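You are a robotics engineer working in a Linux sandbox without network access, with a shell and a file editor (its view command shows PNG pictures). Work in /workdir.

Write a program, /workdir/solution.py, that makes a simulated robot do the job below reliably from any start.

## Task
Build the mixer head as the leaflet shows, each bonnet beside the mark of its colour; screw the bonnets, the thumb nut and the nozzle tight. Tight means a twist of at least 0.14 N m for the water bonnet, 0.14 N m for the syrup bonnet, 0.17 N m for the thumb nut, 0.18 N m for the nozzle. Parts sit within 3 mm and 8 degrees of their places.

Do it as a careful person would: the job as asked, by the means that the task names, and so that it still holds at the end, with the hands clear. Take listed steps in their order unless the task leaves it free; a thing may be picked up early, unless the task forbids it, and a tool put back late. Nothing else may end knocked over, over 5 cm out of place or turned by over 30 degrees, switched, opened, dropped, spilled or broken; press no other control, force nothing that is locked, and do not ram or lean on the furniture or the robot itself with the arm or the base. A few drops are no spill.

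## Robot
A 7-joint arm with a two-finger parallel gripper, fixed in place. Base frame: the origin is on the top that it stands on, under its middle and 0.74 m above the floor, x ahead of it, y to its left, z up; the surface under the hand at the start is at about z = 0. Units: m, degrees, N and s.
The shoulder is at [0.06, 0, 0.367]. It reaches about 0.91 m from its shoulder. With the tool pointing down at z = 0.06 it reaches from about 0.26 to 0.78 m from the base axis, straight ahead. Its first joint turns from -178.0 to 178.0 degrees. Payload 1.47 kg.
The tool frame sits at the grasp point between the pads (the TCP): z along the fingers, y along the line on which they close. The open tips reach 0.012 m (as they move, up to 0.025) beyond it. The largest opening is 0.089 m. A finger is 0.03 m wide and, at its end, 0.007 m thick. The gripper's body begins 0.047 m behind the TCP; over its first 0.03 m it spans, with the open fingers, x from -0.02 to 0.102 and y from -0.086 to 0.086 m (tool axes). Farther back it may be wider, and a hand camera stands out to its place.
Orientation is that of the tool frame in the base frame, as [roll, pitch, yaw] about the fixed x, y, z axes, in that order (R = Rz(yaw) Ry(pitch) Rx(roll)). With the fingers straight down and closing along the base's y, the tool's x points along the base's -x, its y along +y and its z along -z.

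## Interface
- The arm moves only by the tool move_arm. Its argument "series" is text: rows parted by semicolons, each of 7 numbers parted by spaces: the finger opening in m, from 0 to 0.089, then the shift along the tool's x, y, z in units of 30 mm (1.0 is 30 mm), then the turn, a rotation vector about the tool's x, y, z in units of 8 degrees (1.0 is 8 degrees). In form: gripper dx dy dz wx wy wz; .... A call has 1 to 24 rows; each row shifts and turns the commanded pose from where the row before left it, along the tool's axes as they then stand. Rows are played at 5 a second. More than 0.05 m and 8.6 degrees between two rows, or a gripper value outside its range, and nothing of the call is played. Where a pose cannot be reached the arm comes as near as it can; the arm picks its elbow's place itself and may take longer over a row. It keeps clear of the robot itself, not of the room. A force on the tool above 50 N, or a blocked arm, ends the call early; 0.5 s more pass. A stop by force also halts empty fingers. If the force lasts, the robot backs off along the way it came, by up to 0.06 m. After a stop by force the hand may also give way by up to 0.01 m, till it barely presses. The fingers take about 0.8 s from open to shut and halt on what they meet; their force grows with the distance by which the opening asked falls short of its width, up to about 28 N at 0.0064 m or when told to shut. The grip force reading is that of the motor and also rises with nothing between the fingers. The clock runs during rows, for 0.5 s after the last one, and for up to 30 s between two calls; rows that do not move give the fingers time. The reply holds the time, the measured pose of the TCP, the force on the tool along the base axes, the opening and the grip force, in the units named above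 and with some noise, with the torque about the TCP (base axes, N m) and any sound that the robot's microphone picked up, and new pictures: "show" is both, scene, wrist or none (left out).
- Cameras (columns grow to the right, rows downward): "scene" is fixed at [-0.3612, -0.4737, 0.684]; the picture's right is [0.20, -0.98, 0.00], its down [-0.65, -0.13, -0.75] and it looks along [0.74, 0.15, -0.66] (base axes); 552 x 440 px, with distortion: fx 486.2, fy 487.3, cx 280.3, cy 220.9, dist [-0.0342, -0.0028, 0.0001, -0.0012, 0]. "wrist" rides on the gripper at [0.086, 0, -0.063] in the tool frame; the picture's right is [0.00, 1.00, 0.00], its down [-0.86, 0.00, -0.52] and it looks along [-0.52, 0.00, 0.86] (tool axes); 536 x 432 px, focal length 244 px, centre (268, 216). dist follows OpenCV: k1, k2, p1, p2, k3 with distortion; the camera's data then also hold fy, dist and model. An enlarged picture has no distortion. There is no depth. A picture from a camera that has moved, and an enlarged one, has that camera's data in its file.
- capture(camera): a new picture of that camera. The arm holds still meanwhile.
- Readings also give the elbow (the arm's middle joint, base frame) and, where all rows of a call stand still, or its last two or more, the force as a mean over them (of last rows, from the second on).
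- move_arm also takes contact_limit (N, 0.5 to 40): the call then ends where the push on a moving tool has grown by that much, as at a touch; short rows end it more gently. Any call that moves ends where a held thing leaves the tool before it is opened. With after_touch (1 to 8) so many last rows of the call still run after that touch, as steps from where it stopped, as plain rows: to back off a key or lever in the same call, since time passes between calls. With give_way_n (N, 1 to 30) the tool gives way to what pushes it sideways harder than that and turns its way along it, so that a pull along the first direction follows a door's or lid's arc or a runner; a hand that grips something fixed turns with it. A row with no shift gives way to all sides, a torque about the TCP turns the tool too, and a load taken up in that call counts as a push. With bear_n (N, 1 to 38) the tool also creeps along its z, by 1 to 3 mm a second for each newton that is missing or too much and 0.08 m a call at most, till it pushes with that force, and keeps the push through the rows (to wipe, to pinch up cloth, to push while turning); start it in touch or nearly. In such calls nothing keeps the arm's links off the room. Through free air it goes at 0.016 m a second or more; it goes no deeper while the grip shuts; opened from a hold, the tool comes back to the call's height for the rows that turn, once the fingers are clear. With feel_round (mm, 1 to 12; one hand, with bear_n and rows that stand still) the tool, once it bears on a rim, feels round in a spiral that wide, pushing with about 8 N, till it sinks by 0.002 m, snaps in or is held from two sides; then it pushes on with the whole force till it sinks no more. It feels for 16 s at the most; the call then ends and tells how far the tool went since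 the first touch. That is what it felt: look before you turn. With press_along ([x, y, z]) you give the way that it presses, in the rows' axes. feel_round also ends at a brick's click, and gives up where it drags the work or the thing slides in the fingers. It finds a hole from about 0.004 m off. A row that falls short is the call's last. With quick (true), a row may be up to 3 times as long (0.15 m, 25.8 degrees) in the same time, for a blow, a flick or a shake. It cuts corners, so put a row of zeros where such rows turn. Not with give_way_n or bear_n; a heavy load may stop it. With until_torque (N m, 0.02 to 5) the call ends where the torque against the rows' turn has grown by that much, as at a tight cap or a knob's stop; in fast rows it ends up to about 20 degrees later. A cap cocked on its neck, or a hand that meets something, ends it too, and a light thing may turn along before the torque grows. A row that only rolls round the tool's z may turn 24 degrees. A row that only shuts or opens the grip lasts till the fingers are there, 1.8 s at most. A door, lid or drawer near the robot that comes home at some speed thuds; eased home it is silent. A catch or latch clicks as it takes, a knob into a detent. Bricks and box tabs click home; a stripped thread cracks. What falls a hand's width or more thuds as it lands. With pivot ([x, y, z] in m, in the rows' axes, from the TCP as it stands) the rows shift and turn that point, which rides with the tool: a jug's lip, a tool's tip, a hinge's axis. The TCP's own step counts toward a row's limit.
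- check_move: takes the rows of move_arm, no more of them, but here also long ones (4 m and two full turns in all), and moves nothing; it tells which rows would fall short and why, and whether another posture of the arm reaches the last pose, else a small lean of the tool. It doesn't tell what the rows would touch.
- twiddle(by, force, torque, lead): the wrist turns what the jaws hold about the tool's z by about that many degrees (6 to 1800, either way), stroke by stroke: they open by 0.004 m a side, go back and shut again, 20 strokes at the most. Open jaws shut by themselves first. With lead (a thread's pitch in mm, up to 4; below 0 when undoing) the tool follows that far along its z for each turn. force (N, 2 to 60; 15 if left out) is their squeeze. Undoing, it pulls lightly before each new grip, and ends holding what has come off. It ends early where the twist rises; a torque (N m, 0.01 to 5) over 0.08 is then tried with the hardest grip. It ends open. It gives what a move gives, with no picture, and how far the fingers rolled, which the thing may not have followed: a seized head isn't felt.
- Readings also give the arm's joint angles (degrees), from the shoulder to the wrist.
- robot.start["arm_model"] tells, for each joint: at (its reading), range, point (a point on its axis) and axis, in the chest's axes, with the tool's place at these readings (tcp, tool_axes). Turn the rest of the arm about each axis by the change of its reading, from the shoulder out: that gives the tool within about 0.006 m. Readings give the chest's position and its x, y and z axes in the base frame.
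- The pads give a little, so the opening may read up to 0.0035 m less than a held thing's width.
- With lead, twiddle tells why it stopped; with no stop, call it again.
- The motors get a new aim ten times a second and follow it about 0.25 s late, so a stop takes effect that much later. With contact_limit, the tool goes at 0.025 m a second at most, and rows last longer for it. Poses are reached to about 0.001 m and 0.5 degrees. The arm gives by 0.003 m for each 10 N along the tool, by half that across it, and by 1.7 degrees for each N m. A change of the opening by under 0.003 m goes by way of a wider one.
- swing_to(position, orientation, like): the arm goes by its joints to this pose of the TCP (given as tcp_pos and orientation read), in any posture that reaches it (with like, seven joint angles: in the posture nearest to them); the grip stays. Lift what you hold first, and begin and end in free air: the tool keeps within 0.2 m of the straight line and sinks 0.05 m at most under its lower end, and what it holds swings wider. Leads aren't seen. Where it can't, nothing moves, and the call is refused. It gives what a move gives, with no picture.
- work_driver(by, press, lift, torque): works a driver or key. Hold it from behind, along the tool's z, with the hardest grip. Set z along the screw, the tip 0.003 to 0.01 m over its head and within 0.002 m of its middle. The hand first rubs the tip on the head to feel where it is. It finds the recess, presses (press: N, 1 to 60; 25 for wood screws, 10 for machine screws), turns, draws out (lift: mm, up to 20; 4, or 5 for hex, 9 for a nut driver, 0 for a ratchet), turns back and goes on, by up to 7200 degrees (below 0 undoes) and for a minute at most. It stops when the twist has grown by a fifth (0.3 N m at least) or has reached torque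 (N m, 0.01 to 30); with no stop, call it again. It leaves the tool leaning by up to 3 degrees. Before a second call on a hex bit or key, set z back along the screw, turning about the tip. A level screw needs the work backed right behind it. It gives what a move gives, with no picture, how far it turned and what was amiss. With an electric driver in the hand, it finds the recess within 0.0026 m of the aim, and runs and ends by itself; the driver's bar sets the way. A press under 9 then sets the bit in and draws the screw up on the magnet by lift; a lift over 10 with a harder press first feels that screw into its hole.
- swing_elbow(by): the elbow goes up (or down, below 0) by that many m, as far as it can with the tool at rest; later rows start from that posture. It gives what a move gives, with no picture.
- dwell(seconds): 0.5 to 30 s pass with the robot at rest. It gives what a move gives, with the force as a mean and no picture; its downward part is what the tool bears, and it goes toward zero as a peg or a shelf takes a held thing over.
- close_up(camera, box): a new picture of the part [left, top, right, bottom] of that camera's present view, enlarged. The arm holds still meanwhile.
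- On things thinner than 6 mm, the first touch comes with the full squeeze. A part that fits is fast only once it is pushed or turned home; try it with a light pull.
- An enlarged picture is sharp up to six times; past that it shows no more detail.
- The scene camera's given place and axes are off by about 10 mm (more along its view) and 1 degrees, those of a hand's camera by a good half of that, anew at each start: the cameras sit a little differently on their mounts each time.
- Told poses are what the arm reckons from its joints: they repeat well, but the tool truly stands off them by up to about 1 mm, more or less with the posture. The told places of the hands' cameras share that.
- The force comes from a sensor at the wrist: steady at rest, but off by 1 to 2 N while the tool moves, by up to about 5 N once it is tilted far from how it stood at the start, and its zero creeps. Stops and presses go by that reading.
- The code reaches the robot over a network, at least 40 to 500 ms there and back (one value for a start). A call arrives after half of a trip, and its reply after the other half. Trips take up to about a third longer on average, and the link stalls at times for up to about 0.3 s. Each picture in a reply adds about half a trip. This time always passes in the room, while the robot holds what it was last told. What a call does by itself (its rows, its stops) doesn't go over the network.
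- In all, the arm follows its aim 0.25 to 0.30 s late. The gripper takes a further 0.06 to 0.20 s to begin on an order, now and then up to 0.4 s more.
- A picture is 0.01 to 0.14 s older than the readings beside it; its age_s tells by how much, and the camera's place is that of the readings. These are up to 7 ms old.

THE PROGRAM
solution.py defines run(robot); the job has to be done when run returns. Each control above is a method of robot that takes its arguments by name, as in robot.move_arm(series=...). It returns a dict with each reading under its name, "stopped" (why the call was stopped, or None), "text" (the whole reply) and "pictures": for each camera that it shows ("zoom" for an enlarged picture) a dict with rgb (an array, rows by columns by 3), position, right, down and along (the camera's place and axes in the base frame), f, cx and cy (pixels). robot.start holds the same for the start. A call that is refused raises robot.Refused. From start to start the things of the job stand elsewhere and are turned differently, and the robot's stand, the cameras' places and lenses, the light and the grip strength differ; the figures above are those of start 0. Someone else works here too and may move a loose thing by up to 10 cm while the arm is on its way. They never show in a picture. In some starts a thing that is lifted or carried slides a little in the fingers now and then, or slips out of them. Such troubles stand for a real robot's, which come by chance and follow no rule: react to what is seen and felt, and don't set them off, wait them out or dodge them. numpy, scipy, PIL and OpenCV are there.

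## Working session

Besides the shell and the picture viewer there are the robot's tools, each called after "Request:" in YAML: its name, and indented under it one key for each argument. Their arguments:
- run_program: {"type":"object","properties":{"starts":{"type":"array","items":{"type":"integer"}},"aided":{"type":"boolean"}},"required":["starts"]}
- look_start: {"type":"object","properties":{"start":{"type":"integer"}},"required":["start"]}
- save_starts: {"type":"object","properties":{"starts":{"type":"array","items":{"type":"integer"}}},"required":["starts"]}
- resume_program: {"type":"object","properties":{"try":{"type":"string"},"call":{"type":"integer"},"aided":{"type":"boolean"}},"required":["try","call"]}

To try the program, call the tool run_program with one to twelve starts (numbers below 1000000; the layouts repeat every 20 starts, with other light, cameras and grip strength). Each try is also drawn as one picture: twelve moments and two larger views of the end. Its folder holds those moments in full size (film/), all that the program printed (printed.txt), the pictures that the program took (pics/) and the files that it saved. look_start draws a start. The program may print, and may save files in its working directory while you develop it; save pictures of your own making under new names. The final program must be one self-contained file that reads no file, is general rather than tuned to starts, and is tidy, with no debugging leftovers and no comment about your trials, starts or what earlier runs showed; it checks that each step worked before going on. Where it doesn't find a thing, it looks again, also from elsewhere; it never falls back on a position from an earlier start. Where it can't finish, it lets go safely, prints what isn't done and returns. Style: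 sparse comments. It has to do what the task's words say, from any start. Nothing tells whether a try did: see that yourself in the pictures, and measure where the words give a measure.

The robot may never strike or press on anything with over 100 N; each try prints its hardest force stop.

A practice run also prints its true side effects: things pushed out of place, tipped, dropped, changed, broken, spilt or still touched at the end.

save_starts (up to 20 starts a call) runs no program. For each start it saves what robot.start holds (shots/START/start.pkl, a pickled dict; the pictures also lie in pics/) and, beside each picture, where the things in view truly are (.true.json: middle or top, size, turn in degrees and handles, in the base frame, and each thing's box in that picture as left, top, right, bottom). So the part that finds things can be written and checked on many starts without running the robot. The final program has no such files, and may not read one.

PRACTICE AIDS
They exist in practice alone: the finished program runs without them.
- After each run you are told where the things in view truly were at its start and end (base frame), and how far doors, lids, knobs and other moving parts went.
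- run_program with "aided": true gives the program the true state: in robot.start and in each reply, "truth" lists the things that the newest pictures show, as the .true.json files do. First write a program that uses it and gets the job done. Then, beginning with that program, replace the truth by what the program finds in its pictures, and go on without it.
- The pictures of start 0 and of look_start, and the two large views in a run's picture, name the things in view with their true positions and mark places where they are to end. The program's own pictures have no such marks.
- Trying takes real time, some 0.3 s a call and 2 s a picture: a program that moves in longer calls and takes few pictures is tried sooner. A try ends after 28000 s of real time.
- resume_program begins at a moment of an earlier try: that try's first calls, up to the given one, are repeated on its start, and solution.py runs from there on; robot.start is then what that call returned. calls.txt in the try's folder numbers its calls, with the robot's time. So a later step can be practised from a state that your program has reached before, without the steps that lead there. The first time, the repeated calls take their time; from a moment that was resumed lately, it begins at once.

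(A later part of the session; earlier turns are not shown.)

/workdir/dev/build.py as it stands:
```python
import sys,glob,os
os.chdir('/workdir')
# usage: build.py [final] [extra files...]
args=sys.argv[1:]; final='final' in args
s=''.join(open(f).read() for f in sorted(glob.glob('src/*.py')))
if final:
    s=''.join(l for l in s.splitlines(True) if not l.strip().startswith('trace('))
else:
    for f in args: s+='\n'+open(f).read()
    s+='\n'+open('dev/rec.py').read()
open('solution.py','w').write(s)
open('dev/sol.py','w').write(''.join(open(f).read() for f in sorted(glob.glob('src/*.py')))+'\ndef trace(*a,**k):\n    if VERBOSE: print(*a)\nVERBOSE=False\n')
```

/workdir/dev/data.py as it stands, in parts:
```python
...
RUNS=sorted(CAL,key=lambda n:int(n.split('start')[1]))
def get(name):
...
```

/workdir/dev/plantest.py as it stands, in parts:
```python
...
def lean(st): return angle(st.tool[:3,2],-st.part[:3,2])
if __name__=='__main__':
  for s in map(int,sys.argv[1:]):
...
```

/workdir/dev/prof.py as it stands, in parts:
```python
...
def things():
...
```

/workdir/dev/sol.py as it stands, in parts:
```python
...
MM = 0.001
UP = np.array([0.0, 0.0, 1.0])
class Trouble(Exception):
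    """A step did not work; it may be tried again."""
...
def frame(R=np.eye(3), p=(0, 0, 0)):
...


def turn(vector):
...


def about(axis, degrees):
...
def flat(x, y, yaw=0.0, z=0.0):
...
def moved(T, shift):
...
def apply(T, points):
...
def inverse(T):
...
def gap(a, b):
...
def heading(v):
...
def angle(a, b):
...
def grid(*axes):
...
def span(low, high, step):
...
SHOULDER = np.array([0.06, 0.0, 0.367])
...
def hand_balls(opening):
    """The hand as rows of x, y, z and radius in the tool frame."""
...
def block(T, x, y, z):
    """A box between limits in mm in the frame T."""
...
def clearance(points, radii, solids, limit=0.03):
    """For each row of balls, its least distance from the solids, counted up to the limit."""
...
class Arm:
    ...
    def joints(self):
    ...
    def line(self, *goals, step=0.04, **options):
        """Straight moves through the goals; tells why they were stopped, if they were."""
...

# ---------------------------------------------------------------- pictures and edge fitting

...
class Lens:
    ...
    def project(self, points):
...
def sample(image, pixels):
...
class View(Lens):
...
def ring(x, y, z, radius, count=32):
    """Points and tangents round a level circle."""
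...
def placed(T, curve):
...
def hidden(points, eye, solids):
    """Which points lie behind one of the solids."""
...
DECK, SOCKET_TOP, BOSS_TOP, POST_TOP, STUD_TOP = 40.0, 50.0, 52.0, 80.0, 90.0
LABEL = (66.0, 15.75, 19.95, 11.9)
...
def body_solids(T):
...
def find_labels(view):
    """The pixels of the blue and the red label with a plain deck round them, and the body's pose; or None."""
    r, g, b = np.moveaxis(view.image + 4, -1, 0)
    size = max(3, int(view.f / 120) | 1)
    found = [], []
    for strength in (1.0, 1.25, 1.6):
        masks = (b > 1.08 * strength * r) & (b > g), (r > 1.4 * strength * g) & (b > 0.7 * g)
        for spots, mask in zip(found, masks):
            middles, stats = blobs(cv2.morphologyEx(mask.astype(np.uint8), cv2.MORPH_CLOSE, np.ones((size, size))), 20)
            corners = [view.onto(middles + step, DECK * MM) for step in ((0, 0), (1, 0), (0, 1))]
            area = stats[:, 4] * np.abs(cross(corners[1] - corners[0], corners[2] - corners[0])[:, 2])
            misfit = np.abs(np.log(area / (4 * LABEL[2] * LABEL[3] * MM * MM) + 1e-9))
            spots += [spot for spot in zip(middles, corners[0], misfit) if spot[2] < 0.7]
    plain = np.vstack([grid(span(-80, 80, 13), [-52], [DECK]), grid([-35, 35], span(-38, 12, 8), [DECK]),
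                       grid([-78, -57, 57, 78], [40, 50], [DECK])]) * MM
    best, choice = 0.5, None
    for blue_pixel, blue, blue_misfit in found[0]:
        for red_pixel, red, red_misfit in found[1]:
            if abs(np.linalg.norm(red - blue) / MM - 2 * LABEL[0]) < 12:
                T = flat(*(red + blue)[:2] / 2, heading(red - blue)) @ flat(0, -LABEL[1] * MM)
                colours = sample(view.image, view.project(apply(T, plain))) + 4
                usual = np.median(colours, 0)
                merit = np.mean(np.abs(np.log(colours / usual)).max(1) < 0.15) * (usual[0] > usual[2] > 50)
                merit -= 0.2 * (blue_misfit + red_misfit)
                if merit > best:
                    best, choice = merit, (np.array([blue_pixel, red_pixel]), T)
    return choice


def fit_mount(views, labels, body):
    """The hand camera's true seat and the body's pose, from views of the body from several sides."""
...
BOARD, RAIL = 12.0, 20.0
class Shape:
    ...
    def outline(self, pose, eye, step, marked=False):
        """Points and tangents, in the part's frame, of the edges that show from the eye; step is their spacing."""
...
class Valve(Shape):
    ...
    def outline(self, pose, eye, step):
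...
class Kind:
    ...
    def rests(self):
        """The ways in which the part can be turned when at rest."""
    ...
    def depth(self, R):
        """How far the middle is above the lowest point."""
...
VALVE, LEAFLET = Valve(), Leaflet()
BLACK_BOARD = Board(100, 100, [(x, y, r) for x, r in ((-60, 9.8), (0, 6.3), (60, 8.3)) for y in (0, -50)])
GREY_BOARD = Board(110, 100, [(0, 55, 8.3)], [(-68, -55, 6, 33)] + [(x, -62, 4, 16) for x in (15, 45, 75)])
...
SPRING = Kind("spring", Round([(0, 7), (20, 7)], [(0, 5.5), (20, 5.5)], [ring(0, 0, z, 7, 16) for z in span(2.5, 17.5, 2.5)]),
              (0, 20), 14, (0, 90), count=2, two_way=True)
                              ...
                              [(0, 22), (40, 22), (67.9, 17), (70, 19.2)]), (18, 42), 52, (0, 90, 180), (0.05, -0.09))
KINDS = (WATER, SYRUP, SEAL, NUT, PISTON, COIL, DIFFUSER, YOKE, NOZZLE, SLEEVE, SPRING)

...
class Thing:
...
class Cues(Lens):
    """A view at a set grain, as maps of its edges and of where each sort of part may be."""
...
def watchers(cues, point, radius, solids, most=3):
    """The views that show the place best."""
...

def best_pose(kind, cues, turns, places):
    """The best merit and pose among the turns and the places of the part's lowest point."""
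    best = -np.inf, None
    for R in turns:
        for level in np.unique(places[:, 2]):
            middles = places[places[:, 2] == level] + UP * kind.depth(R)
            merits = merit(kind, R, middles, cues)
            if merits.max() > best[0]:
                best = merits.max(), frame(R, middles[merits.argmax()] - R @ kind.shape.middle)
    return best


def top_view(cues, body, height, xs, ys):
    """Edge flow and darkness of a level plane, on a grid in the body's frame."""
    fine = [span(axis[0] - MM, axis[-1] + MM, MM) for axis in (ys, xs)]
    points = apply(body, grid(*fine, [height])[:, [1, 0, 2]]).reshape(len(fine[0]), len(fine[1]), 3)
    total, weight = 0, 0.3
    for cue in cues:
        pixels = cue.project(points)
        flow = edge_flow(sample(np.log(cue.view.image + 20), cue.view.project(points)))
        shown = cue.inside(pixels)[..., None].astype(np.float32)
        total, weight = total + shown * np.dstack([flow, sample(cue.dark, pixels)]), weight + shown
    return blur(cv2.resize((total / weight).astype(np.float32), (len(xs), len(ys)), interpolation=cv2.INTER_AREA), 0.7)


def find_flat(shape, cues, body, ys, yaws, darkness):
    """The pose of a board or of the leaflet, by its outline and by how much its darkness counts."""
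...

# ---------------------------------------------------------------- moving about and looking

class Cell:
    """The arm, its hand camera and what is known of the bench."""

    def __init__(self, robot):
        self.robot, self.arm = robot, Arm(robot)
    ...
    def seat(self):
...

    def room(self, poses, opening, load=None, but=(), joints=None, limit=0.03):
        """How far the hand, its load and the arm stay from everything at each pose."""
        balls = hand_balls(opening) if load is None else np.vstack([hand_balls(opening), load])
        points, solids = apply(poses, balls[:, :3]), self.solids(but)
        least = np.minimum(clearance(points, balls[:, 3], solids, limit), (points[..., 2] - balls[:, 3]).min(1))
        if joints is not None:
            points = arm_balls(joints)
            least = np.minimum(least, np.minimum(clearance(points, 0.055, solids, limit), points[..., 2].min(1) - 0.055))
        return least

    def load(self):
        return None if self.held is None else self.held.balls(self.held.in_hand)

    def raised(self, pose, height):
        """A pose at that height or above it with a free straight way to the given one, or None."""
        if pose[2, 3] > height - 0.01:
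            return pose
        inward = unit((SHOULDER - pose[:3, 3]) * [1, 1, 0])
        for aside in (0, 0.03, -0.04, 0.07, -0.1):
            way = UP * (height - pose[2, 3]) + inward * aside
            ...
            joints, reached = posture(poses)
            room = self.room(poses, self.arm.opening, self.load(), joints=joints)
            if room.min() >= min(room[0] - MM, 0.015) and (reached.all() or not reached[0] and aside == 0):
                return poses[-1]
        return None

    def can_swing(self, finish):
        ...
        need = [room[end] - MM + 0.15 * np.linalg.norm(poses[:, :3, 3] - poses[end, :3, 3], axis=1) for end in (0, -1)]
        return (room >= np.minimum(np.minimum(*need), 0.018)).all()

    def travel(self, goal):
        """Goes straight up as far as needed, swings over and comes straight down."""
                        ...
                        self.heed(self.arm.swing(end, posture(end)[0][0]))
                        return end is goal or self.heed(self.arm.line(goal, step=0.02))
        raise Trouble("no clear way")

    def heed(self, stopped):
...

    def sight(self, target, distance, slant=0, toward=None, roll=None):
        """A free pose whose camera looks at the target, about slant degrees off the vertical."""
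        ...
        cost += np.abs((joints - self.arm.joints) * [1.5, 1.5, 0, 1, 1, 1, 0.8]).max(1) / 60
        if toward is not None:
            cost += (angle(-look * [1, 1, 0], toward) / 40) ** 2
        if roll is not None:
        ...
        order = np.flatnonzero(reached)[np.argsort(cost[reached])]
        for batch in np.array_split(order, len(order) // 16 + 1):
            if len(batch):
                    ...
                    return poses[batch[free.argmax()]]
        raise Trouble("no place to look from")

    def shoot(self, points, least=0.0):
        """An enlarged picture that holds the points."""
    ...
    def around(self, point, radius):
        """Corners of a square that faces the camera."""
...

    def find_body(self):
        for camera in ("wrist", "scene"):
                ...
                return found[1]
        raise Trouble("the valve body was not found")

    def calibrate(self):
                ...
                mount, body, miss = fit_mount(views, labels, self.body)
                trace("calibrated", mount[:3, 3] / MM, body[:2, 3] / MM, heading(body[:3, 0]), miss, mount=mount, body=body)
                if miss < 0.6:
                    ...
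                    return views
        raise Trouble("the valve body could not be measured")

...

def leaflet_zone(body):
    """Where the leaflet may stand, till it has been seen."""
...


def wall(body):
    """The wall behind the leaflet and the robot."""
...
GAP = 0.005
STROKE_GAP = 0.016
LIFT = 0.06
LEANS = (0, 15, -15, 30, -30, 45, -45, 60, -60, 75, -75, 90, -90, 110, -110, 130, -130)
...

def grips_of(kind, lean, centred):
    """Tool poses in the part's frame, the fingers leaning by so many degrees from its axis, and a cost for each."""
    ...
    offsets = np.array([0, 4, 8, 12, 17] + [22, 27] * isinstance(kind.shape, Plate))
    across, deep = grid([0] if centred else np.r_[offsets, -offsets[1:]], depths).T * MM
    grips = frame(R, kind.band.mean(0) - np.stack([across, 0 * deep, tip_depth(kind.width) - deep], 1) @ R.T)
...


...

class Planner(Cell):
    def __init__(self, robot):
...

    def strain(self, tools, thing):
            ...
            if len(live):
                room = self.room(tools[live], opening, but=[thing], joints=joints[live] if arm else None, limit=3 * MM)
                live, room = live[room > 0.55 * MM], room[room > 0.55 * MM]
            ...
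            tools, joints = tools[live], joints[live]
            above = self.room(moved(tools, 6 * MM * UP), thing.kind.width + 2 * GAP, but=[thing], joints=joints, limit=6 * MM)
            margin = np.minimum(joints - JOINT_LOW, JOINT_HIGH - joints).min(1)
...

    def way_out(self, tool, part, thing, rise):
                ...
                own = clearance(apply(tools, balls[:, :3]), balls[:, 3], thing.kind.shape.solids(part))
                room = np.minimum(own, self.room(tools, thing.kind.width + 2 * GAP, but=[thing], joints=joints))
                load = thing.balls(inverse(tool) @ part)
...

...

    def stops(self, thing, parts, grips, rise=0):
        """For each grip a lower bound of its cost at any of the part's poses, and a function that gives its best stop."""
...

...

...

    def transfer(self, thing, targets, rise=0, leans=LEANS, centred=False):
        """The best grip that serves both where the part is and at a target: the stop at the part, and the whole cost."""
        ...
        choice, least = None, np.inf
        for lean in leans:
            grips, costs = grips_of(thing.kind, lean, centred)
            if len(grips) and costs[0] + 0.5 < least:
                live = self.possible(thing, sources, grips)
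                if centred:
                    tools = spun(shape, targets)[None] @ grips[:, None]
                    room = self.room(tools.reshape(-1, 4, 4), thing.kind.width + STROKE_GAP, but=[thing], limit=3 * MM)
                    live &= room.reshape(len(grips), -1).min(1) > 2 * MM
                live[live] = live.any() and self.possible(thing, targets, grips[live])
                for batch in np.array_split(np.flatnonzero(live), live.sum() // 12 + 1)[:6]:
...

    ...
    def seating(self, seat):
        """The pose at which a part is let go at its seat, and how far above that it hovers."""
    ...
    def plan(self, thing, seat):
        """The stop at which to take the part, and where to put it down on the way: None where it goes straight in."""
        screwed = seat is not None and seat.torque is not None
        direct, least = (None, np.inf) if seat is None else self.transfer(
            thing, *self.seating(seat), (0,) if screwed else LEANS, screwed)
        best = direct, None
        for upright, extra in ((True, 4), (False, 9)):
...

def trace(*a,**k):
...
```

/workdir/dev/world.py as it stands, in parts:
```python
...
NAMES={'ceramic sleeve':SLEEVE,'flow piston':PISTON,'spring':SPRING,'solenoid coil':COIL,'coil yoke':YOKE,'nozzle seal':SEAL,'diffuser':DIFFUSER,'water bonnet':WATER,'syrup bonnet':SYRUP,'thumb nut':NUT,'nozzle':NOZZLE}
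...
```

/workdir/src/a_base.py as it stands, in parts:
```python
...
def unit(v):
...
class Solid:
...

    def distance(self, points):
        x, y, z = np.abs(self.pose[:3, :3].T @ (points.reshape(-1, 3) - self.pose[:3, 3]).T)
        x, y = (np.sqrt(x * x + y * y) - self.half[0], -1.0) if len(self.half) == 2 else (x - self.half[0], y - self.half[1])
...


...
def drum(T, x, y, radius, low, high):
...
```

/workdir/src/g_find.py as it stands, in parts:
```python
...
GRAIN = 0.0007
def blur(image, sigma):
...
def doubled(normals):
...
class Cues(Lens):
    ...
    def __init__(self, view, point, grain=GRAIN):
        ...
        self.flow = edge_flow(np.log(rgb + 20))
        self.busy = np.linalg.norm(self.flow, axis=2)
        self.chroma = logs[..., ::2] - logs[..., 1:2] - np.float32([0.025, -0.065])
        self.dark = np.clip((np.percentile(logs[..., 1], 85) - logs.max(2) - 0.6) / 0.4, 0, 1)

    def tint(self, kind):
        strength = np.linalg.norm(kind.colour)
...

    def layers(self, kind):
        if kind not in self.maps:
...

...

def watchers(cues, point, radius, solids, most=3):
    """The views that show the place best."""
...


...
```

```bash
cd /workdir
python3 - <<'E'
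s=open('src/g_find.py').read()
a=s.index('def best_pose('); b=s.index('def top_view(')
s=s[:a]+'''def best_pose(kind, cues, options):
    """The best merit and pose among options, each a turn with points for the part's middle."""
    best = -np.inf, None
    for R, middles in options:
        merits = merit(kind, R, middles, cues)
        if merits.max() > best[0]:
            best = merits.max(), frame(R, middles[merits.argmax()] - R @ kind.shape.middle)
    return best


def climb(kind, cues, pose, axes, shifts, spins, scales=(1, 1, 0.5, 0.25)):
    """Searches round a pose in ever finer steps, by up to so many mm along and degrees about the axes."""
    for scale in scales:
        steps = grid(*[np.linspace(-d, d, 2 * int(np.ceil(d / 2)) + 1) * scale * MM for d in shifts])
        turns = turn(np.radians(grid(*[np.linspace(-w, w, 2 * int(np.ceil(w / 6)) + 1) * scale for w in spins])) @ axes.T)
        middles = apply(pose, kind.shape.middle) + steps @ axes.T
        score, pose = best_pose(kind, cues, [(R @ pose[:3, :3], middles) for R in turns])
    return score, pose


'''+s[b:]
open('src/g_find.py','w').write(s)

s=open('src/h_cell.py').read()
a=s.index('    def find_body(self):'); b=s.index('def leaflet_zone(')
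s=s[:a].rstrip('\n')+'\n\n\n'+s[b:]
s=s.replace('''        return (room >= np.minimum(np.minimum(*need), 0.018)).all()
''','''        balls = self.balls()
        high = (apply(poses, balls[:, :3])[..., 2] - balls[:, 3]).min() > OVERHEAD
        return high and (room >= np.minimum(np.minimum(*need), 0.018)).all()
''')
s=s.replace('''    def room(self, poses, opening, load=None, but=(), joints=None, limit=0.03):
        """How far the hand, its load and the arm stay from everything at each pose."""
        balls = hand_balls(opening) if load is None else np.vstack([hand_balls(opening), load])
''','''    def balls(self):
        """The hand as it is now, with what it holds."""
        return np.vstack([hand_balls(self.arm.opening)] + [thing.balls(thing.in_hand) for thing in [self.held] if thing])

    def room(self, poses, balls, but=(), joints=None, limit=0.03):
        """How far the hand and the arm stay from everything at each pose."""
''')
s=s.replace('''    def load(self):
        return None if self.held is None else self.held.balls(self.held.in_hand)

''','')
s=s.replace("self.arm.opening, self.load(), joints","self.balls(), joints")
s=s.replace("return end is goal or self.heed(self.arm.line(goal, step=0.02))","""if end is not goal:
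                            self.heed(self.arm.line(goal, step=0.02, **({"contact_limit": 8} if self.held else {})))
                        return""")
s=s.replace('''        if toward is not None:
''','''        balls = self.balls()
        reached &= (apply(poses, balls[:, :3])[..., 2] - balls[:, 3]).min(1) > OVERHEAD + 0.01
        if toward is not None:
''')
a=s.index("        for batch in np.array_split(order"); b=s.index('        raise Trouble("no place to look from")')
s=s[:a]+'''        for i in order[:150]:
            if self.room(poses[i:i + 1], balls, joints=joints[i:i + 1])[0] > 0.02:
                eye = (poses[i] @ self.seat)[:3, 3]
                if thing is None or not hidden(apply(thing.pose, thing.kind.flesh), eye, self.solids([thing])).mean() > 0.2:
                    return poses[i]
'''+s[b:]
s=s.replace("toward=None, roll=None):","toward=None, roll=None, thing=None):")
s=s.replace('''moving about and looking

''','''moving about and looking

OVERHEAD = 0.085


''')
open('src/h_cell.py','w').write(s)
s=open('src/i_plan.py').read()
s=s.replace("self.room(tools[live], opening, but","self.room(tools[live], hand_balls(opening), but")
s=s.replace("""            above = self.room(moved(tools, 6 * MM * UP), thing.kind.width + 2 * GAP, but=[thing], joints=joints, limit=6 * MM)""","""            above = self.room(moved(tools, 6 * MM * UP), hand_balls(thing.kind.width + 2 * GAP), [thing], joints, 6 * MM)""")
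s=s.replace("self.room(tools, thing.kind.width + 2 * GAP, but=[thing], joints=joints)","self.room(tools, balls, [thing], joints)")
a=s.index("                if centred:\n"); b=s.index("                live[live] = ")
s=s[:a]+s[b:]
s=s.replace("STROKE_GAP = 0.016\n","")
s=s.replace("def grips_of(kind, lean, centred):","def grips_of(kind, lean):").replace("[0] if centred else np.r_[offsets","np.r_[offsets")
s=s.replace("rise=0, leans=LEANS, centred=False):","rise=0):").replace("for lean in leans:","for lean in LEANS:").replace("grips_of(thing.kind, lean, centred)","grips_of(thing.kind, lean)")
s=s.replace('''        screwed = seat is not None and seat.torque is not None
        direct, least = (None, np.inf) if seat is None else self.transfer(
            thing, *self.seating(seat), (0,) if screwed else LEANS, screwed)
''','''        direct, least = (None, np.inf) if seat is None else self.transfer(thing, *self.seating(seat))
''')
s=s.replace("class Planner(Cell):","class Planner(Finder):")
open('src/i_plan.py','w').write(s)

s=open('src/d_body.py').read()
s=s.replace('''"""The pixels of the blue and the red label with a plain deck round them, and the body's pose; or None."""''','''"""The pixels of the two labels with a plain deck round them, the body's pose and whether blue is at -x; or None."""''')
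a=s.index("                T = flat(*(red + blue)"); b=s.index("    return choice")
s=s[:a]+'''                for side in (1, -1):
                    T = flat(*(red + blue)[:2] / 2, heading(side * (red - blue))) @ flat(0, -LABEL[1] * MM)
                    colours = sample(view.image, view.project(apply(T, plain))) + 4
                    usual = np.median(colours, 0)
                    merit = np.mean(np.abs(np.log(colours / usual)).max(1) < 0.15) * (usual[0] > usual[2] > 50)
                    merit -= 0.2 * (blue_misfit + red_misfit)
                    if merit > best:
                        best, choice = merit, (np.array([blue_pixel, red_pixel])[::side], T, side)
'''+s[b:]
open('/workdir/tmp/d_body_mirror.py','w').write(s)
E
cat > src/h_finder.py <<'E'


# ---------------------------------------------------------------- knowing where everything is

SURE = 0.36
HOLE_FLOOR = 0.004


class Finder(Cell):
    def __init__(self, robot):
        super().__init__(robot)
        self.supports, self.holes, self.phantoms = [], [], []

    def find_body(self):
        for camera in ("wrist", "scene"):
            found = find_labels(View(self.robot.start["pictures"][camera]))
            if found:
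                return found[1]
        here = self.arm.pose[:3, 3]
        for bearing, out in grid((0, 25, -25, 50, -50), (0.5, 0.4)):
            spot = about("z", heading(here) + bearing) @ [out, 0, 0]
            self.travel(self.sight(spot, 0.48, 10))
            found = find_labels(self.shoot(spot[None], 0.7))
            if found:
                return found[1]
        raise Trouble("the valve body was not found")

    def calibrate(self):
        """Finds the body, and with it how the hand camera really sits; gives the views that it used."""
        self.body = self.find_body()
        self.furniture = [block(self.body, (-520, 520), (-250, 250), (0, 95)), wall(self.body)] + leaflet_zone(self.body)
        sign = np.sign(self.arm.joints[6]) or 1
        views = []
        for roll, distance, slant in ((135, 0.31, 12), (45, 0.26, 31), (-45, 0.24, 40), (-135, 0.27, 31),
                                      (0, 0.3, 10), (90, 0.33, 20), (-90, 0.33, 20)):
            middle = apply(self.body, np.array([0, 0, DECK * MM]))
            self.travel(self.sight(middle, distance, slant, roll=sign * roll))
            views.append(self.shoot(self.around(middle, 0.135 if views else 0.19)))
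            found = find_labels(views[-1])
            if found and len(views) == 1:
                self.body = found[1]
            if len(views) >= 4 and self.refit(views):
                return views
        raise Trouble("the valve body could not be measured")

    def refit(self, views):
        """Measures the camera's seat and the body's pose anew from those of the views that show the labels."""
        shown = [(view, found[0]) for view in views for found in [find_labels(view)] if found and gap(found[1], self.body) < 0.04]
        mount, body, miss = fit_mount(*zip(*shown), self.body) if len(shown) >= 4 else (None, None, np.inf)
        if miss < 0.6:
            self.mount, self.body = mount, body
            trace("calibrated", len(shown), mount[:3, 3] / MM, body[:2, 3] / MM, heading(body[:3, 0]), miss, mount=mount, body=body)
        for view in views:
            view.pose = view.told @ self.mount
        return miss < 0.6

    def views_of(self, spots, distance, slant, toward=None):
        """Wide views of the spots, as far as they can be had."""
        views = []
        for spot in spots:
            try:
                self.travel(self.sight(spot, distance, slant, toward))
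                views.append(self.shoot(self.around(spot, 0.2)))
            except Trouble:
                continue
        trace("views", len(views), "of", len(spots), views=len(views))
        return views

    def survey(self, shift=0.0, slant=10, toward=None):
        """Views of the whole bench."""
        spots = apply(self.body, grid(span(-0.38, 0.38, 0.19) + shift, (-0.1, 0.11), [0.02]))
        order = np.argsort(heading(spots - SHOULDER))
        order = order[::-1] if self.arm.joints[0] > heading(self.body[:3, 3]) else order
        return self.views_of(spots[order], 0.34, slant, toward)

    def furnish(self, views):
        """Finds the boards and the leaflet; tells whether all of them showed."""
        cues = [Cues(view, self.body[:3, 3]) for view in views]
        self.supports, self.holes, complete = body_solids(self.body)[:3], [], True
        for board, darkness in ((BLACK_BOARD, 0.2), (GREY_BOARD, -0.2)):
            score, pose = find_flat(board, cues, self.body, (-0.2, 0.2), span(0, 357.5, 2.5), darkness)
            trace("board", score, apply(inverse(self.body), pose[:3, 3]) / MM, board=pose)
            complete &= score > 0.22 + max(darkness, 0)
            if score > 0.22 + max(darkness, 0):
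                self.supports += board.solids(pose)
                self.holes += [(apply(pose, np.array([x, y, 0]) * MM), r * MM) for x, y, r in board.holes]
        score, pose = find_flat(LEAFLET, cues, self.body, (0.13, 0.4), span(-30, 30, 1), 0)
        trace("leaflet", score, apply(inverse(self.body), pose[:3, 3]) / MM, leaflet=pose)
        leaflet = LEAFLET.solids(pose) if score > 0.25 else leaflet_zone(self.body)
        self.furniture = self.supports + body_solids(self.body)[3:] + leaflet + [wall(self.body)]
        return complete and score > 0.25

    def ground(self, points, kind):
        """The points at the height at which a part would rest there."""
        points = points * [1, 1, 0]
        for solid in sorted(self.supports, key=lambda solid: solid.top):
            points[solid.distance(points * [1, 1, 0] + UP * (solid.top - MM)) < MM, 2] = solid.top
        for middle, radius in self.holes:
            play = radius - np.hypot(*kind.shape.hull[kind.shape.hull[:, 2] < 8 * MM, :2].T).max()
            if play > 0:
                points[np.linalg.norm((points - middle)[:, :2], axis=1) < play + 2 * MM, 2] = HOLE_FLOOR
        return points

    def locate(self, kind, cues, spot, reach, turns=None):
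        """The best merit and pose of a part at rest near the spot."""
        across = span(-reach, reach, 2 * MM)
        places = self.ground(spot + grid(across, across, [0]), kind)
        levels = [places[places[:, 2] == level] for level in np.unique(places[:, 2])]
        return best_pose(kind, cues, [(R, level + UP * kind.depth(R)) for R in turns or kind.rests() for level in levels])

    def vacant(self, kind, pose):
        """Whether a part can be there, for all that is known of the other things."""
        solids = [solid for solid in self.solids() if solid not in self.supports or solid.top > 0.03]
        inside = clearance(apply(pose, kind.flesh)[:, None], 0, solids) < 2 * MM
        middle = apply(pose, kind.shape.middle)
        return inside.mean() < 0.25 and not any(kind is sort and np.linalg.norm(middle - place) < 0.008 for sort, place in self.phantoms)

    def missing(self, kinds=KINDS):
        return [kind for kind in kinds if sum(thing.kind is kind for thing in self.things) < kind.count]

    def candidates(self, kind, cues):
        """The most promising places for a part."""
        xs, ys = span(-0.56, 0.56, 0.004), span(-0.26, 0.32, 0.004)
        spots = self.ground(apply(self.body, grid(xs, ys, [0])), kind) + UP * min(kind.shape.height / 2, 1.3 * kind.shape.radius)
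        total, weight = 0, 0.3
        for cue in cues:
            pixels = cue.project(spots)
            total, weight = total + cue.inside(pixels) * sample(cue.promise(kind), pixels), weight + cue.inside(pixels)
        promise = (total / weight).reshape(len(xs), len(ys)).astype(np.float32)
        peaks = np.flatnonzero((promise == cv2.dilate(promise, np.ones((5, 5)))) & (promise > 1e-4))
        peaks = peaks[np.argsort(-promise.ravel()[peaks])]
        return spots[peaks[clearance(spots[peaks, None], 0, self.solids()) > MM]][:20 if kind in PLAIN else 7]

    def find(self, cues):
        """Adds the missing parts that the views show, the well-coloured ones first."""
        for group in ([kind for kind in KINDS if kind not in PLAIN], PLAIN):
            found = []
            for kind in self.missing(group):
                for spot in self.candidates(kind, cues):
                    shown = watchers(cues, spot, kind.shape.radius, self.solids())
                    if shown:
                        found.append((*self.locate(kind, shown, spot, max(0.012, 0.6 * kind.shape.radius)), kind, len(shown)))
            for score, pose, kind, count in sorted(found, key=lambda entry: -entry[0] * (1 - 0.2 / entry[3])):
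                if score > SURE and self.missing([kind]) and self.vacant(kind, pose):
                    self.things.append(Thing(kind, pose))
                    trace("found", kind.name, score, count, self.things[-1].middle / MM, angle(pose[:3, 2], UP), kind=kind.name, pose=pose)
                elif score > 0.25 and self.vacant(kind, pose): trace("  spare", kind.name, score, count, apply(pose, kind.shape.middle) / MM)
E
sed -i 's/^KINDS = (WATER, SYRUP, SEAL, NUT, PISTON, COIL, DIFFUSER, YOKE, NOZZLE, SLEEVE, SPRING)/PLAIN = (YOKE, NOZZLE, SLEEVE, SPRING)\nKINDS = (WATER, SYRUP, SEAL, NUT, PISTON, COIL, DIFFUSER) + PLAIN/' src/f_parts.py
python3 dev/build.py; cd dev; cat > t3.py <<'E'
from data import *
import sol,time,sys,os,multiprocessing as mp
def cell(r):
    c=Planner.__new__(Planner); c.body=r.body; c.mount=r.mount; c.things=[]; c.held=None; c.phantoms=[]; c.spoilt=[]
    f='/workdir/tmp/furn_%d.pkl'%r.layout
    if os.path.exists(f): c.supports,c.holes,c.furniture=pickle.load(open(f,'rb'))
    else: c.furnish(r.survey); pickle.dump((c.supports,c.holes,c.furniture),open(f,'wb'))
    return c
def f(n):
    r=get(n); c=cell(r); log=[]; sol.trace=lambda *a,**k: log.append(a)
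    t0=time.time(); c.find([Cues(v,r.body[:3,3]) for v in r.survey]); out=n[4:]+' %.0fs'%(time.time()-t0)
    T=[t for t in r.truth if t['name'] in NAMES]; worst=0
    for a in log:
        if a[0] in ('found','  spare'):
            d,t=min(((np.linalg.norm(np.array(t['centre'])/MM-a[4]),t) for t in T if NAMES[t['name']].name==a[1]),key=lambda x:x[0])
            if a[0]=='found':
                t['ok']=d<8
                if d>5 or abs(a[5]-t['tilt'])>20 or a[2]<.45: out+='\n   %s m%.2f n%d d%.0f tilt %d/%d'%(a[1],a[2],a[3],d,a[5],t['tilt'])+(' at %s'%(apply(inverse(r.body),a[4]*MM)/MM).round() if d>8 else '')
            elif a[2]>.36: out+=' [%s %.2f n%d%s]'%(a[1],a[2],a[3],' TRUE' if d<8 else '')
    out+=''.join('\n   MISSED %s %s'%(t['name'],(apply(inverse(r.body),np.array(t['centre']))/MM).round()) for t in T if not t.get('ok'))
    return out
cv2.setNumThreads(1)
if __name__=='__main__':
  with mp.Pool(2) as p:
    for o in p.imap(f,[n for n in RUNS if len(sys.argv)<2 or n.split('start')[1] in sys.argv[1:]]): print(o,flush=True)
E
OMP_NUM_THREADS=1 timeout 570 python3 t3.py
```

```text
start0 22s [spring 0.65 n3] [spring 0.63 n2] [spring 0.60 n3] [spring 0.60 n2] [spring 0.59 n2] [spring 0.56 n3] [spring 0.50 n3] [spring 0.50 n3] [spring 0.43 n3] [spring 0.42 n3] [spring 0.44 n2] [spring 0.40 n3] [spring 0.41 n2] [spring 0.38 n3] [spring 0.39 n2] [nozzle 0.37 n1]
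   MISSED ceramic sleeve [-223. -164.   17.]
   MISSED solenoid coil [ 178. -161.   15.]
   MISSED coil yoke [283.  20.  22.]
start1 21s
   spring m0.92 n2 d299 tilt 0/0 at [303. 135.  22.] [spring 0.70 n2 TRUE] [spring 0.69 n1] [spring 0.69 n1] [spring 0.60 n2] [spring 0.52 n3] [spring 0.51 n3] [spring 0.49 n3] [spring 0.49 n2] [spring 0.48 n3] [spring 0.47 n2]
   sleeve m0.51 n1 d28 tilt 89/0 at [-344. -137.    9.] [spring 0.42 n2] [spring 0.40 n3] [sleeve 0.40 n3] [sleeve 0.39 n2] [sleeve 0.39 n2] [sleeve 0.38 n2] [sleeve 0.38 n2] [sleeve 0.39 n1] [spring 0.39 n1] [spring 0.38 n1]
   MISSED spring [  8. 183.  10.]
   MISSED solenoid coil [  58. -165.   15.]
   MISSED ceramic sleeve [-338. -163.   17.]
   MISSED coil yoke [352.  23.  22.]
start2 18s
   coil m0.65 n1 d118 tilt 89/0 at [ 342. -180.   15.]
   spring m0.80 n3 d297 tilt 89/0 at [-330.  -20.   11.] [spring 0.77 n3] [spring 0.78 n2] [spring 0.71 n3 TRUE] [spring 0.71 n2] [spring 0.69 n2] [spring 0.68 n2] [spring 0.68 n1] [spring 0.63 n1] [spring 0.55 n2] [sleeve 0.46 n2] [spring 0.51 n1] [spring 0.51 n1] [sleeve 0.51 n1] [nozzle 0.50 n1] [spring 0.42 n2] [spring 0.41 n2] [sleeve 0.45 n1] [nozzle 0.39 n2] [sleeve 0.38 n2] [nozzle 0.40 n1] [nozzle 0.39 n1]
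   MISSED spring [142.  60.  10.]
   MISSED solenoid coil [ 226. -160.   15.]
   MISSED coil yoke [333. -71.  22.]
start3 21s
   coil m0.40 n2 d525 tilt 89/0 at [-398.   46.   27.]
   spring m0.65 n2 d5 tilt 89/0
   spring m0.64 n2 d326 tilt 89/0 at [238. -22.  19.] [spring 0.59 n3] [spring 0.57 n3] [spring 0.67 n1] [spring 0.55 n3] [spring 0.54 n2] [spring 0.54 n2] [spring 0.51 n3] [spring 0.48 n3] [spring 0.47 n2 TRUE] [spring 0.44 n3] [spring 0.45 n2] [spring 0.43 n2] [spring 0.42 n2] [spring 0.42 n2]
   nozzle m0.46 n1 d35 tilt 179/7 at [-26. -84.   4.] [sleeve 0.42 n1]
   yoke m0.42 n1 d24 tilt 0/0 at [377. -65.  14.] [sleeve 0.37 n2] [sleeve 0.41 n1] [sleeve 0.36 n1]
   MISSED spring [-273.  170.   10.]
   MISSED solenoid coil [  96. -168.   15.]
   MISSED spring [-25. 170.  10.]
   MISSED solenoid coil [119. 136.  15.]
   MISSED coil yoke [354. -65.  22.]
   MISSED nozzle [-18. -89.  38.]
start4 19s [coil 0.43 n1]
   spring m0.74 n2 d182 tilt 0/0 at [287.  60.  14.] [spring 0.77 n1] [spring 0.61 n3] [spring 0.56 n3] [spring 0.58 n2] [spring 0.55 n2] [spring 0.52 n2] [spring 0.49 n2] [spring 0.48 n3] [spring 0.45 n2] [spring 0.44 n2 TRUE] [spring 0.43 n2] [sleeve 0.47 n1] [sleeve 0.46 n1] [spring 0.43 n1]
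   MISSED spring [-49.  86.   7.]
   MISSED spring [139. -47.  10.]
   MISSED coil yoke [344. -51.  22.]
start5 21s
   spring m0.84 n2 d190 tilt 0/0 at [-288.  -82.   22.] [spring 0.77 n2 TRUE] [spring 0.66 n3] [spring 0.66 n3] [spring 0.63 n3] [spring 0.58 n3] [spring 0.54 n2] [spring 0.53 n2]
   sleeve m0.46 n2 d19 tilt 89/90 at [-64.  88.   9.] [spring 0.46 n2] [sleeve 0.44 n3 TRUE] [spring 0.48 n1] [sleeve 0.45 n1] [spring 0.39 n2] [nozzle 0.43 n1] [sleeve 0.41 n1] [nozzle 0.38 n1] [nozzle 0.38 n1]
   MISSED spring [-20. 101.  10.]
   MISSED solenoid coil [ 277. -161.   15.]
   MISSED ceramic sleeve [-83.  88.   9.]
   MISSED coil yoke [281. -54.  22.]
start6 22s
   syrup bonnet m0.46 n3 d8 tilt 89/76 [spring 0.73 n3] [spring 0.57 n3] [spring 0.52 n3] [spring 0.50 n3] [spring 0.50 n3] [spring 0.47 n3] [spring 0.47 n2] [spring 0.42 n3] [spring 0.41 n2] [spring 0.39 n3] [nozzle 0.44 n1] [spring 0.39 n2] [spring 0.36 n3]
   MISSED solenoid coil [ -17. -131.   15.]
   MISSED coil yoke [363. -31.  22.]
start7 22s
   water bonnet m0.41 n2 d18 tilt 0/90 at [-378.  126.   28.] [coil 0.37 n2]
   spring m0.82 n3 d421 tilt 0/0 at [248.  58.  14.]
   spring m0.81 n3 d104 tilt 89/0 at [-316.  -40.   11.] [spring 0.79 n3] [spring 0.80 n2 TRUE] [spring 0.77 n2 TRUE] [spring 0.74 n3] [spring 0.72 n3] [spring 0.62 n2] [spring 0.59 n2] [spring 0.56 n3] [spring 0.54 n3] [spring 0.54 n3] [spring 0.54 n3] [spring 0.46 n2] [spring 0.42 n3] [spring 0.42 n3] [spring 0.43 n2] [spring 0.39 n3] [sleeve 0.37 n3] [sleeve 0.41 n1] [nozzle 0.41 n1] [sleeve 0.40 n1] [sleeve 0.39 n1]
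   yoke m0.37 n1 d48 tilt 0/0 at [235. -55.  14.]
   MISSED spring [-106. -171.   10.]
   MISSED spring [-367. -131.   10.]
   MISSED coil yoke [282. -62.  22.]
   MISSED water bonnet [-389.  134.   17.]
start8 21s
   spring m0.68 n2 d347 tilt 89/0 at [244.  -1.  19.] [spring 0.68 n2] [spring 0.65 n3] [spring 0.66 n2] [spring 0.61 n3] [spring 0.61 n2] [spring 0.60 n2] [spring 0.54 n3 TRUE] [spring 0.52 n3] [spring 0.53 n2] [spring 0.51 n3] [spring 0.50 n2] [sleeve 0.47 n2] [spring 0.45 n2] [sleeve 0.44 n2] [sleeve 0.43 n2] [spring 0.38 n3] [spring 0.38 n3] [spring 0.39 n2] [sleeve 0.38 n2] [spring 0.37 n3] [spring 0.37 n2]
   MISSED spring [ -77. -133.   10.]
   MISSED spring [-153.   37.   10.]
   MISSED coil yoke [339. -81.  22.]
start9 20s
   water bonnet m0.37 n2 d8 tilt 89/90 at [-128. -124.   16.] [spring 0.80 n2] [spring 0.79 n1] [spring 0.65 n3] [spring 0.64 n3] [spring 0.63 n2] [spring 0.54 n3] [spring 0.52 n2]
   sleeve m0.51 n1 d409 tilt 89/0 at [ 222. -194.    9.] [spring 0.41 n3] [spring 0.40 n3] [sleeve 0.38 n3] [nozzle 0.37 n1] [nozzle 0.37 n1]
   MISSED ceramic sleeve [-414. -111.   17.]
   MISSED ceramic sleeve [  9. 155.  17.]
   MISSED coil yoke [364.  24.  22.]
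   MISSED water bonnet [-133. -117.   17.]
start10 21s
   coil m0.48 n2 d105 tilt 0/0 at [236. 116.  27.]
   spring m0.82 n2 d337 tilt 0/0 at [-275. -100.   22.]
   spring m0.70 n2 d393 tilt 0/0 at [367. -13.  22.] [spring 0.67 n3] [spring 0.65 n3] [spring 0.65 n3 TRUE] [spring 0.66 n2] [spring 0.61 n3] [spring 0.60 n2 TRUE] [spring 0.59 n2] [spring 0.56 n2] [spring 0.53 n3] [spring 0.51 n3] [spring 0.49 n3]
   sleeve m0.51 n2 d155 tilt 89/90 at [-6. 44. 49.] [spring 0.48 n2] [sleeve 0.44 n2] [sleeve 0.43 n2 TRUE] [nozzle 0.47 n1]
   yoke m0.46 n1 d25 tilt 0/0 at [366. -15.  14.] [sleeve 0.38 n3] [sleeve 0.43 n1] [sleeve 0.39 n1] [nozzle 0.36 n1]
   MISSED ceramic sleeve [-73. -90.   9.]
   MISSED spring [-66. 164.  10.]
   MISSED solenoid coil [ 107. -176.   15.]
   MISSED spring [ -8. 106.  10.]
   MISSED solenoid coil [317.  49.  27.]
   MISSED coil yoke [343. -10.  22.]
start11 19s
   spring m0.82 n2 d344 tilt 0/0 at [314.  70.  14.] [spring 0.74 n3] [spring 0.75 n2] [spring 0.67 n3] [spring 0.68 n2 TRUE] [spring 0.65 n3] [spring 0.65 n2] [spring 0.59 n2] [spring 0.54 n2] [spring 0.50 n3] [spring 0.51 n2] [sleeve 0.51 n2] [spring 0.51 n2] [sleeve 0.44 n2] [spring 0.41 n3] [sleeve 0.48 n1] [spring 0.42 n2] [sleeve 0.38 n1] [nozzle 0.36 n1]
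   MISSED spring [  48. -148.   10.]
   MISSED solenoid coil [ 42. -93.  15.]
   MISSED spring [-281.  168.   10.]
   MISSED coil yoke [322. -55.  22.]
start12 19s [spring 0.65 n2] [spring 0.56 n3] [spring 0.47 n2] [spring 0.40 n2] [spring 0.36 n3] [nozzle 0.41 n1] [nozzle 0.40 n1] [nozzle 0.39 n1]
   MISSED ceramic sleeve [-156. -167.   17.]
   MISSED coil yoke [318. -87.  22.]
start14 22s
   coil m0.91 n2 d255 tilt 0/0 at [278. 112.  27.]
   spring m0.69 n2 d197 tilt 0/0 at [-270.  -70.   22.] [spring 0.73 n1 TRUE] [spring 0.61 n3] [spring 0.60 n3] [spring 0.59 n3] [spring 0.59 n3] [spring 0.56 n3] [spring 0.56 n3] [spring 0.52 n3] [spring 0.53 n2] [spring 0.53 n2] [spring 0.50 n2] [spring 0.42 n3] [nozzle 0.45 n1] [sleeve 0.39 n2] [sleeve 0.38 n2]
   MISSED spring [-140.   78.   10.]
   MISSED solenoid coil [ 223. -172.   15.]
   MISSED spring [-206.  187.   10.]
   MISSED solenoid coil [ 24. 137.  15.]
   MISSED coil yoke [288. -12.  22.]
   MISSED diffuser [279. 113.  25.]
start15 23s
   spring m0.78 n3 d398 tilt 0/0 at [267.  37.  14.]
   spring m0.71 n2 d377 tilt 0/0 at [288. -80.  22.] [spring 0.70 n2 TRUE] [spring 0.68 n2] [spring 0.67 n2 TRUE] [spring 0.57 n3] [spring 0.56 n3] [spring 0.56 n2] [spring 0.53 n3] [spring 0.51 n3] [spring 0.59 n1]
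   nozzle m0.42 n2 d1 tilt 0/0 [sleeve 0.40 n2]
   yoke m0.43 n1 d23 tilt 0/0 at [334. -81.  14.] [sleeve 0.37 n2] [spring 0.37 n2] [spring 0.36 n2] [sleeve 0.39 n1] [sleeve 0.36 n1]
   MISSED spring [ -81. -157.   10.]
   MISSED solenoid coil [ 226. -159.   15.]
   MISSED spring [-388.  -99.   10.]
   MISSED coil yoke [312. -79.  22.]
start16 24s [spring 0.62 n3] [spring 0.62 n2] [spring 0.53 n2] [sleeve 0.49 n2] [sleeve 0.45 n2] [sleeve 0.42 n2] [sleeve 0.46 n1]
   yoke m0.46 n1 d534 tilt 0/0 at [-125. -247.    2.]
   MISSED coil yoke [363. -30.  22.]
start17 23s
   syrup bonnet m0.47 n3 d7 tilt 89/90 [spring 0.61 n2] [spring 0.58 n3] [spring 0.58 n3] [spring 0.58 n3] [spring 0.54 n3] [spring 0.54 n3] [spring 0.47 n3] [spring 0.46 n3] [spring 0.45 n3] [spring 0.44 n2] [spring 0.43 n2] [spring 0.43 n2] [spring 0.43 n2] [spring 0.41 n2] [spring 0.39 n3] [sleeve 0.38 n1] [sleeve 0.38 n1] [sleeve 0.37 n1] [nozzle 0.37 n1]
   MISSED solenoid coil [383.  -9.  27.]
   MISSED solenoid coil [ 199. -180.   15.]
   MISSED coil yoke [332. -49.  22.]
start18 25s [spring 0.66 n3] [spring 0.65 n2] [spring 0.64 n2] [spring 0.58 n3] [spring 0.56 n3] [spring 0.52 n3] [spring 0.46 n3] [spring 0.48 n2] [spring 0.45 n3]
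   sleeve m0.49 n1 d585 tilt 89/0 at [ 502. -222.    9.] [spring 0.42 n3] [spring 0.46 n1] [sleeve 0.44 n1] [spring 0.41 n1] [sleeve 0.38 n1] [nozzle 0.37 n1]
   MISSED solenoid coil [ 255. -166.   15.]
   MISSED ceramic sleeve [ -71. -105.   17.]
   MISSED coil yoke [282.   5.  22.]
start19 27s
   spring m0.86 n2 d300 tilt 0/0 at [236.  84.  14.]
   spring m0.73 n3 d186 tilt 0/90 at [-270.  -70.   22.] [spring 0.67 n2 TRUE] [spring 0.62 n3] [spring 0.62 n3] [spring 0.60 n3] [spring 0.58 n3] [spring 0.57 n3] [spring 0.57 n3] [spring 0.56 n3] [spring 0.55 n3] [spring 0.54 n3] [sleeve 0.51 n2] [spring 0.46 n3] [sleeve 0.41 n3] [sleeve 0.41 n2] [sleeve 0.39 n3] [spring 0.36 n3 TRUE] [sleeve 0.36 n3]
   MISSED spring [-114.   31.    7.]
   MISSED solenoid coil [314.  27.  27.]
   MISSED spring [  53. -153.   10.]
   MISSED solenoid coil [ 116. -154.   15.]
   MISSED coil yoke [286. -31.  22.]
```

```bash
cd /workdir
python3 - <<'E'
s=open('src/g_find.py').read()
a=s.index('    def layers(self, kind):'); b=s.index('def watchers(')
s=s[:a]+'''    def paint(self, corners, value):
        pixels = np.clip(self.project(corners), -9999, 9999)
        cv2.fillConvexPoly(self.open, cv2.convexHull(np.round(pixels).astype(np.int32)), value)
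        self.maps = {}

    def mask(self, solids):
        """Takes known things out of the picture; the plain top of a wide, low one stays in."""
        for solid in sorted(solids, key=lambda solid: solid.top):
            corners = solid.corners(1.5 * MM)
            if ((corners - self.eye) @ self.pose[:3, 2]).min() > 0:
                self.paint(corners, 0)
                if solid.top < 0.045 and solid.half[:2].min() > 0.05 and solid.half[0] < 0.12:
                    self.paint(apply(solid.pose, grid((-1, 1), (-1, 1), [1]) * (solid.half - [0.005, 0.005, 0])), 1)

    def layers(self, kind):
        if kind not in self.maps:
            self.maps[kind] = np.dstack([blur(self.flow, 0.6), self.tint(kind), self.open]).astype(np.float32) * self.open[..., None]
        return self.maps[kind]

    def promise(self, kind):
        """A map that is high at the middle of such a part."""
        layers, size = self.layers(kind), np.clip(kind.shape.radius * 0.7, 0.006, 0.018) / GRAIN
        flow, tint = blur(layers[..., :2], size), blur(layers[..., 2], 0.7 * size)
        lumps = blur(np.linalg.norm(layers[..., :2], axis=2), size) - np.linalg.norm(flow, axis=2)
        return lumps * tint * (tint if kind in PLAIN else np.maximum(tint - blur(tint, 2 * size), 0.05 * tint))

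    def match(self, kind, R, middles):
        """For a part turned by R with its middle at each of the points, which are near one another: means of the
        edges along its outline and of its colour inside and outside, each with the share of it that is in view."""
        shape, centre = kind.shape, middles.mean(0)
        pose, layers = frame(R, centre - R @ shape.middle), self.layers(kind)
        shifts = (self.project(middles) - self.project(centre))[:, None].astype(np.float32)
        pixels, normals = self.normals(*placed(pose, shape.outline(pose, self.eye, max(shape.radius, shape.height / 2) / 5, True)))
        border = cv2.convexHull(self.project(apply(pose, shape.hull)).astype(np.float32))[:, 0]
        border += 4 * GRAIN / self.grain * unit(border - border.mean(0))
        flesh = self.project(apply(pose, kind.flesh))
        values = sample(layers, np.vstack([pixels, flesh, border]).astype(np.float32) + shifts)
        values[:, :len(pixels), 2] = (values[:, :len(pixels), :2] * doubled(normals)).sum(2)
        return [part[..., 2:].mean(1).T for part in np.split(values, [len(pixels), -len(border)], 1)]


def merit(kind, R, middles, cues):
    sums, shares = np.swapaxes(np.sum([cue.match(kind, R, middles) for cue in cues], 0), 0, 1)
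    edges, inside, outside = (sums + [[0], [0], [0.15]]) / (shares + 0.15)
    if kind is SPRING:
        return 0.6 * edges + 0.6 * (inside - outside)
    return edges * np.minimum(inside + 0.4, 1) + (0.3 * (inside - outside) if kind not in PLAIN else 0)


'''+s[b:]
s=s.replace('''        self.busy = np.linalg.norm(self.flow, axis=2)
''','''        self.busy, self.open = np.linalg.norm(self.flow, axis=2), np.pad(np.ones(size[::-1] - 4, np.uint8), 2)
''')
s=s.replace('''0.6) / 0.4, 0, 1)
''','''0.6) / 0.4, 0, 1)
        self.mask(view.hand)
''')
open('src/g_find.py','w').write(s)
s=open('src/a_base.py').read()
s=s.replace('''    def distance(self, points):
        x, y, z = np.abs''','''    def corners(self, margin):
        ends = grid((-1, 1), (-1, 1), (-1, 1)) if len(self.half) == 3 else np.vstack([ring(0, 0, z, 1.03, 12)[:, :3] for z in (-1, 1)])
        return apply(self.pose, ends * (self.half[[0, -2, -1]] + margin))

    def distance(self, points):
        x, y, z = np.abs''')
open('src/a_base.py','w').write(s)
s=open('src/h_finder.py').read()
a=s.index('        for group in (['); b=s.index('            found = []')
s=s[:a]+'''        boards = [solid for solid in self.supports[3:]] + [drum(frame(p=middle), 0, 0, r / MM + 1, BOARD, BOARD + 1) for middle, r in self.holes]
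        for group in (KINDS[:-4], KINDS[-4:-2], KINDS[-2:]):
            for cue in cues:
                cue.mask((boards if SPRING in group else []) + [solid for solid in self.solids() if solid not in boards])
'''+s[b:]
s=s.replace("self.locate(kind, shown, spot, max(0.012, 0.6 * kind.shape.radius))","self.locate(kind, shown, spot, max(0.014, 0.7 * kind.shape.radius))")
s=s.replace("key=lambda entry: -entry[0] * (1 - 0.2 / entry[3])","key=lambda entry: -entry[0]")
s=s.replace("spots[peaks, None], 0, self.solids()) > MM]][:20 if kind in PLAIN else 7]","spots[peaks, None], 0, self.solids()) > 0]][:12 if kind in PLAIN else 7]")
open('src/h_finder.py','w').write(s)
s=open('dev/t3.py').read()
s=s.replace("elif a[2]>.36: out+=","elif (a[2]>.36 or d<8) and out.count('[')<4: out+=").replace("'\\n   ","' | ").replace("t['name'],(apply","NAMES[t['name']].name,(apply").replace("/MM).round())","/MM).round()[:2].astype(int))")
open('dev/t3.py','w').write(s)
E
python3 dev/build.py; cd dev; OMP_NUM_THREADS=1 timeout 570 python3 t3.py 0 1 2 5 7 9 10 14 | cut -c1-330
```

```text
start0 30s | spring m0.44 n2 d1 tilt 0/0 | MISSED yoke [283  20]
start1 27s | nozzle m0.43 n2 d141 tilt 89/0 at [  29. -228.   25.] [nozzle 0.42 n2 TRUE] [sleeve 0.45 n2] [sleeve 0.38 n2] | MISSED yoke [352  23] | MISSED nozzle [-10 -93]
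start2 27s [coil 0.52 n1] [nozzle 0.43 n1] [nozzle 0.39 n2] [spring 0.45 n2] | MISSED yoke [333 -71]
start5 29s [nozzle 0.37 n1] [nozzle 0.36 n1] | sleeve m0.40 n1 d294 tilt 89/0 at [-424. -214.    9.] | MISSED sleeve [-151 -107] | MISSED sleeve [-83  88] | MISSED yoke [281 -54]
start7 30s [coil 0.39 n2] | nozzle m0.43 n2 d5 tilt 0/6 | MISSED yoke [282 -62]
start9 27s [coil 0.40 n1] [sleeve 0.36 n1] | MISSED yoke [364  24]
start10 28s [coil 0.42 n2] [diffuser 0.41 n2] | spring m0.40 n2 d3 tilt 0/0 | sleeve m0.38 n1 d138 tilt 89/90 at [ -40. -224.    9.] | MISSED sleeve [-73 -90]
start14 27s [coil 0.82 n2] | spring m0.42 n1 d3 tilt 0/0 [sleeve 0.38 n2] [spring 0.37 n2] | MISSED yoke [288 -12]
```

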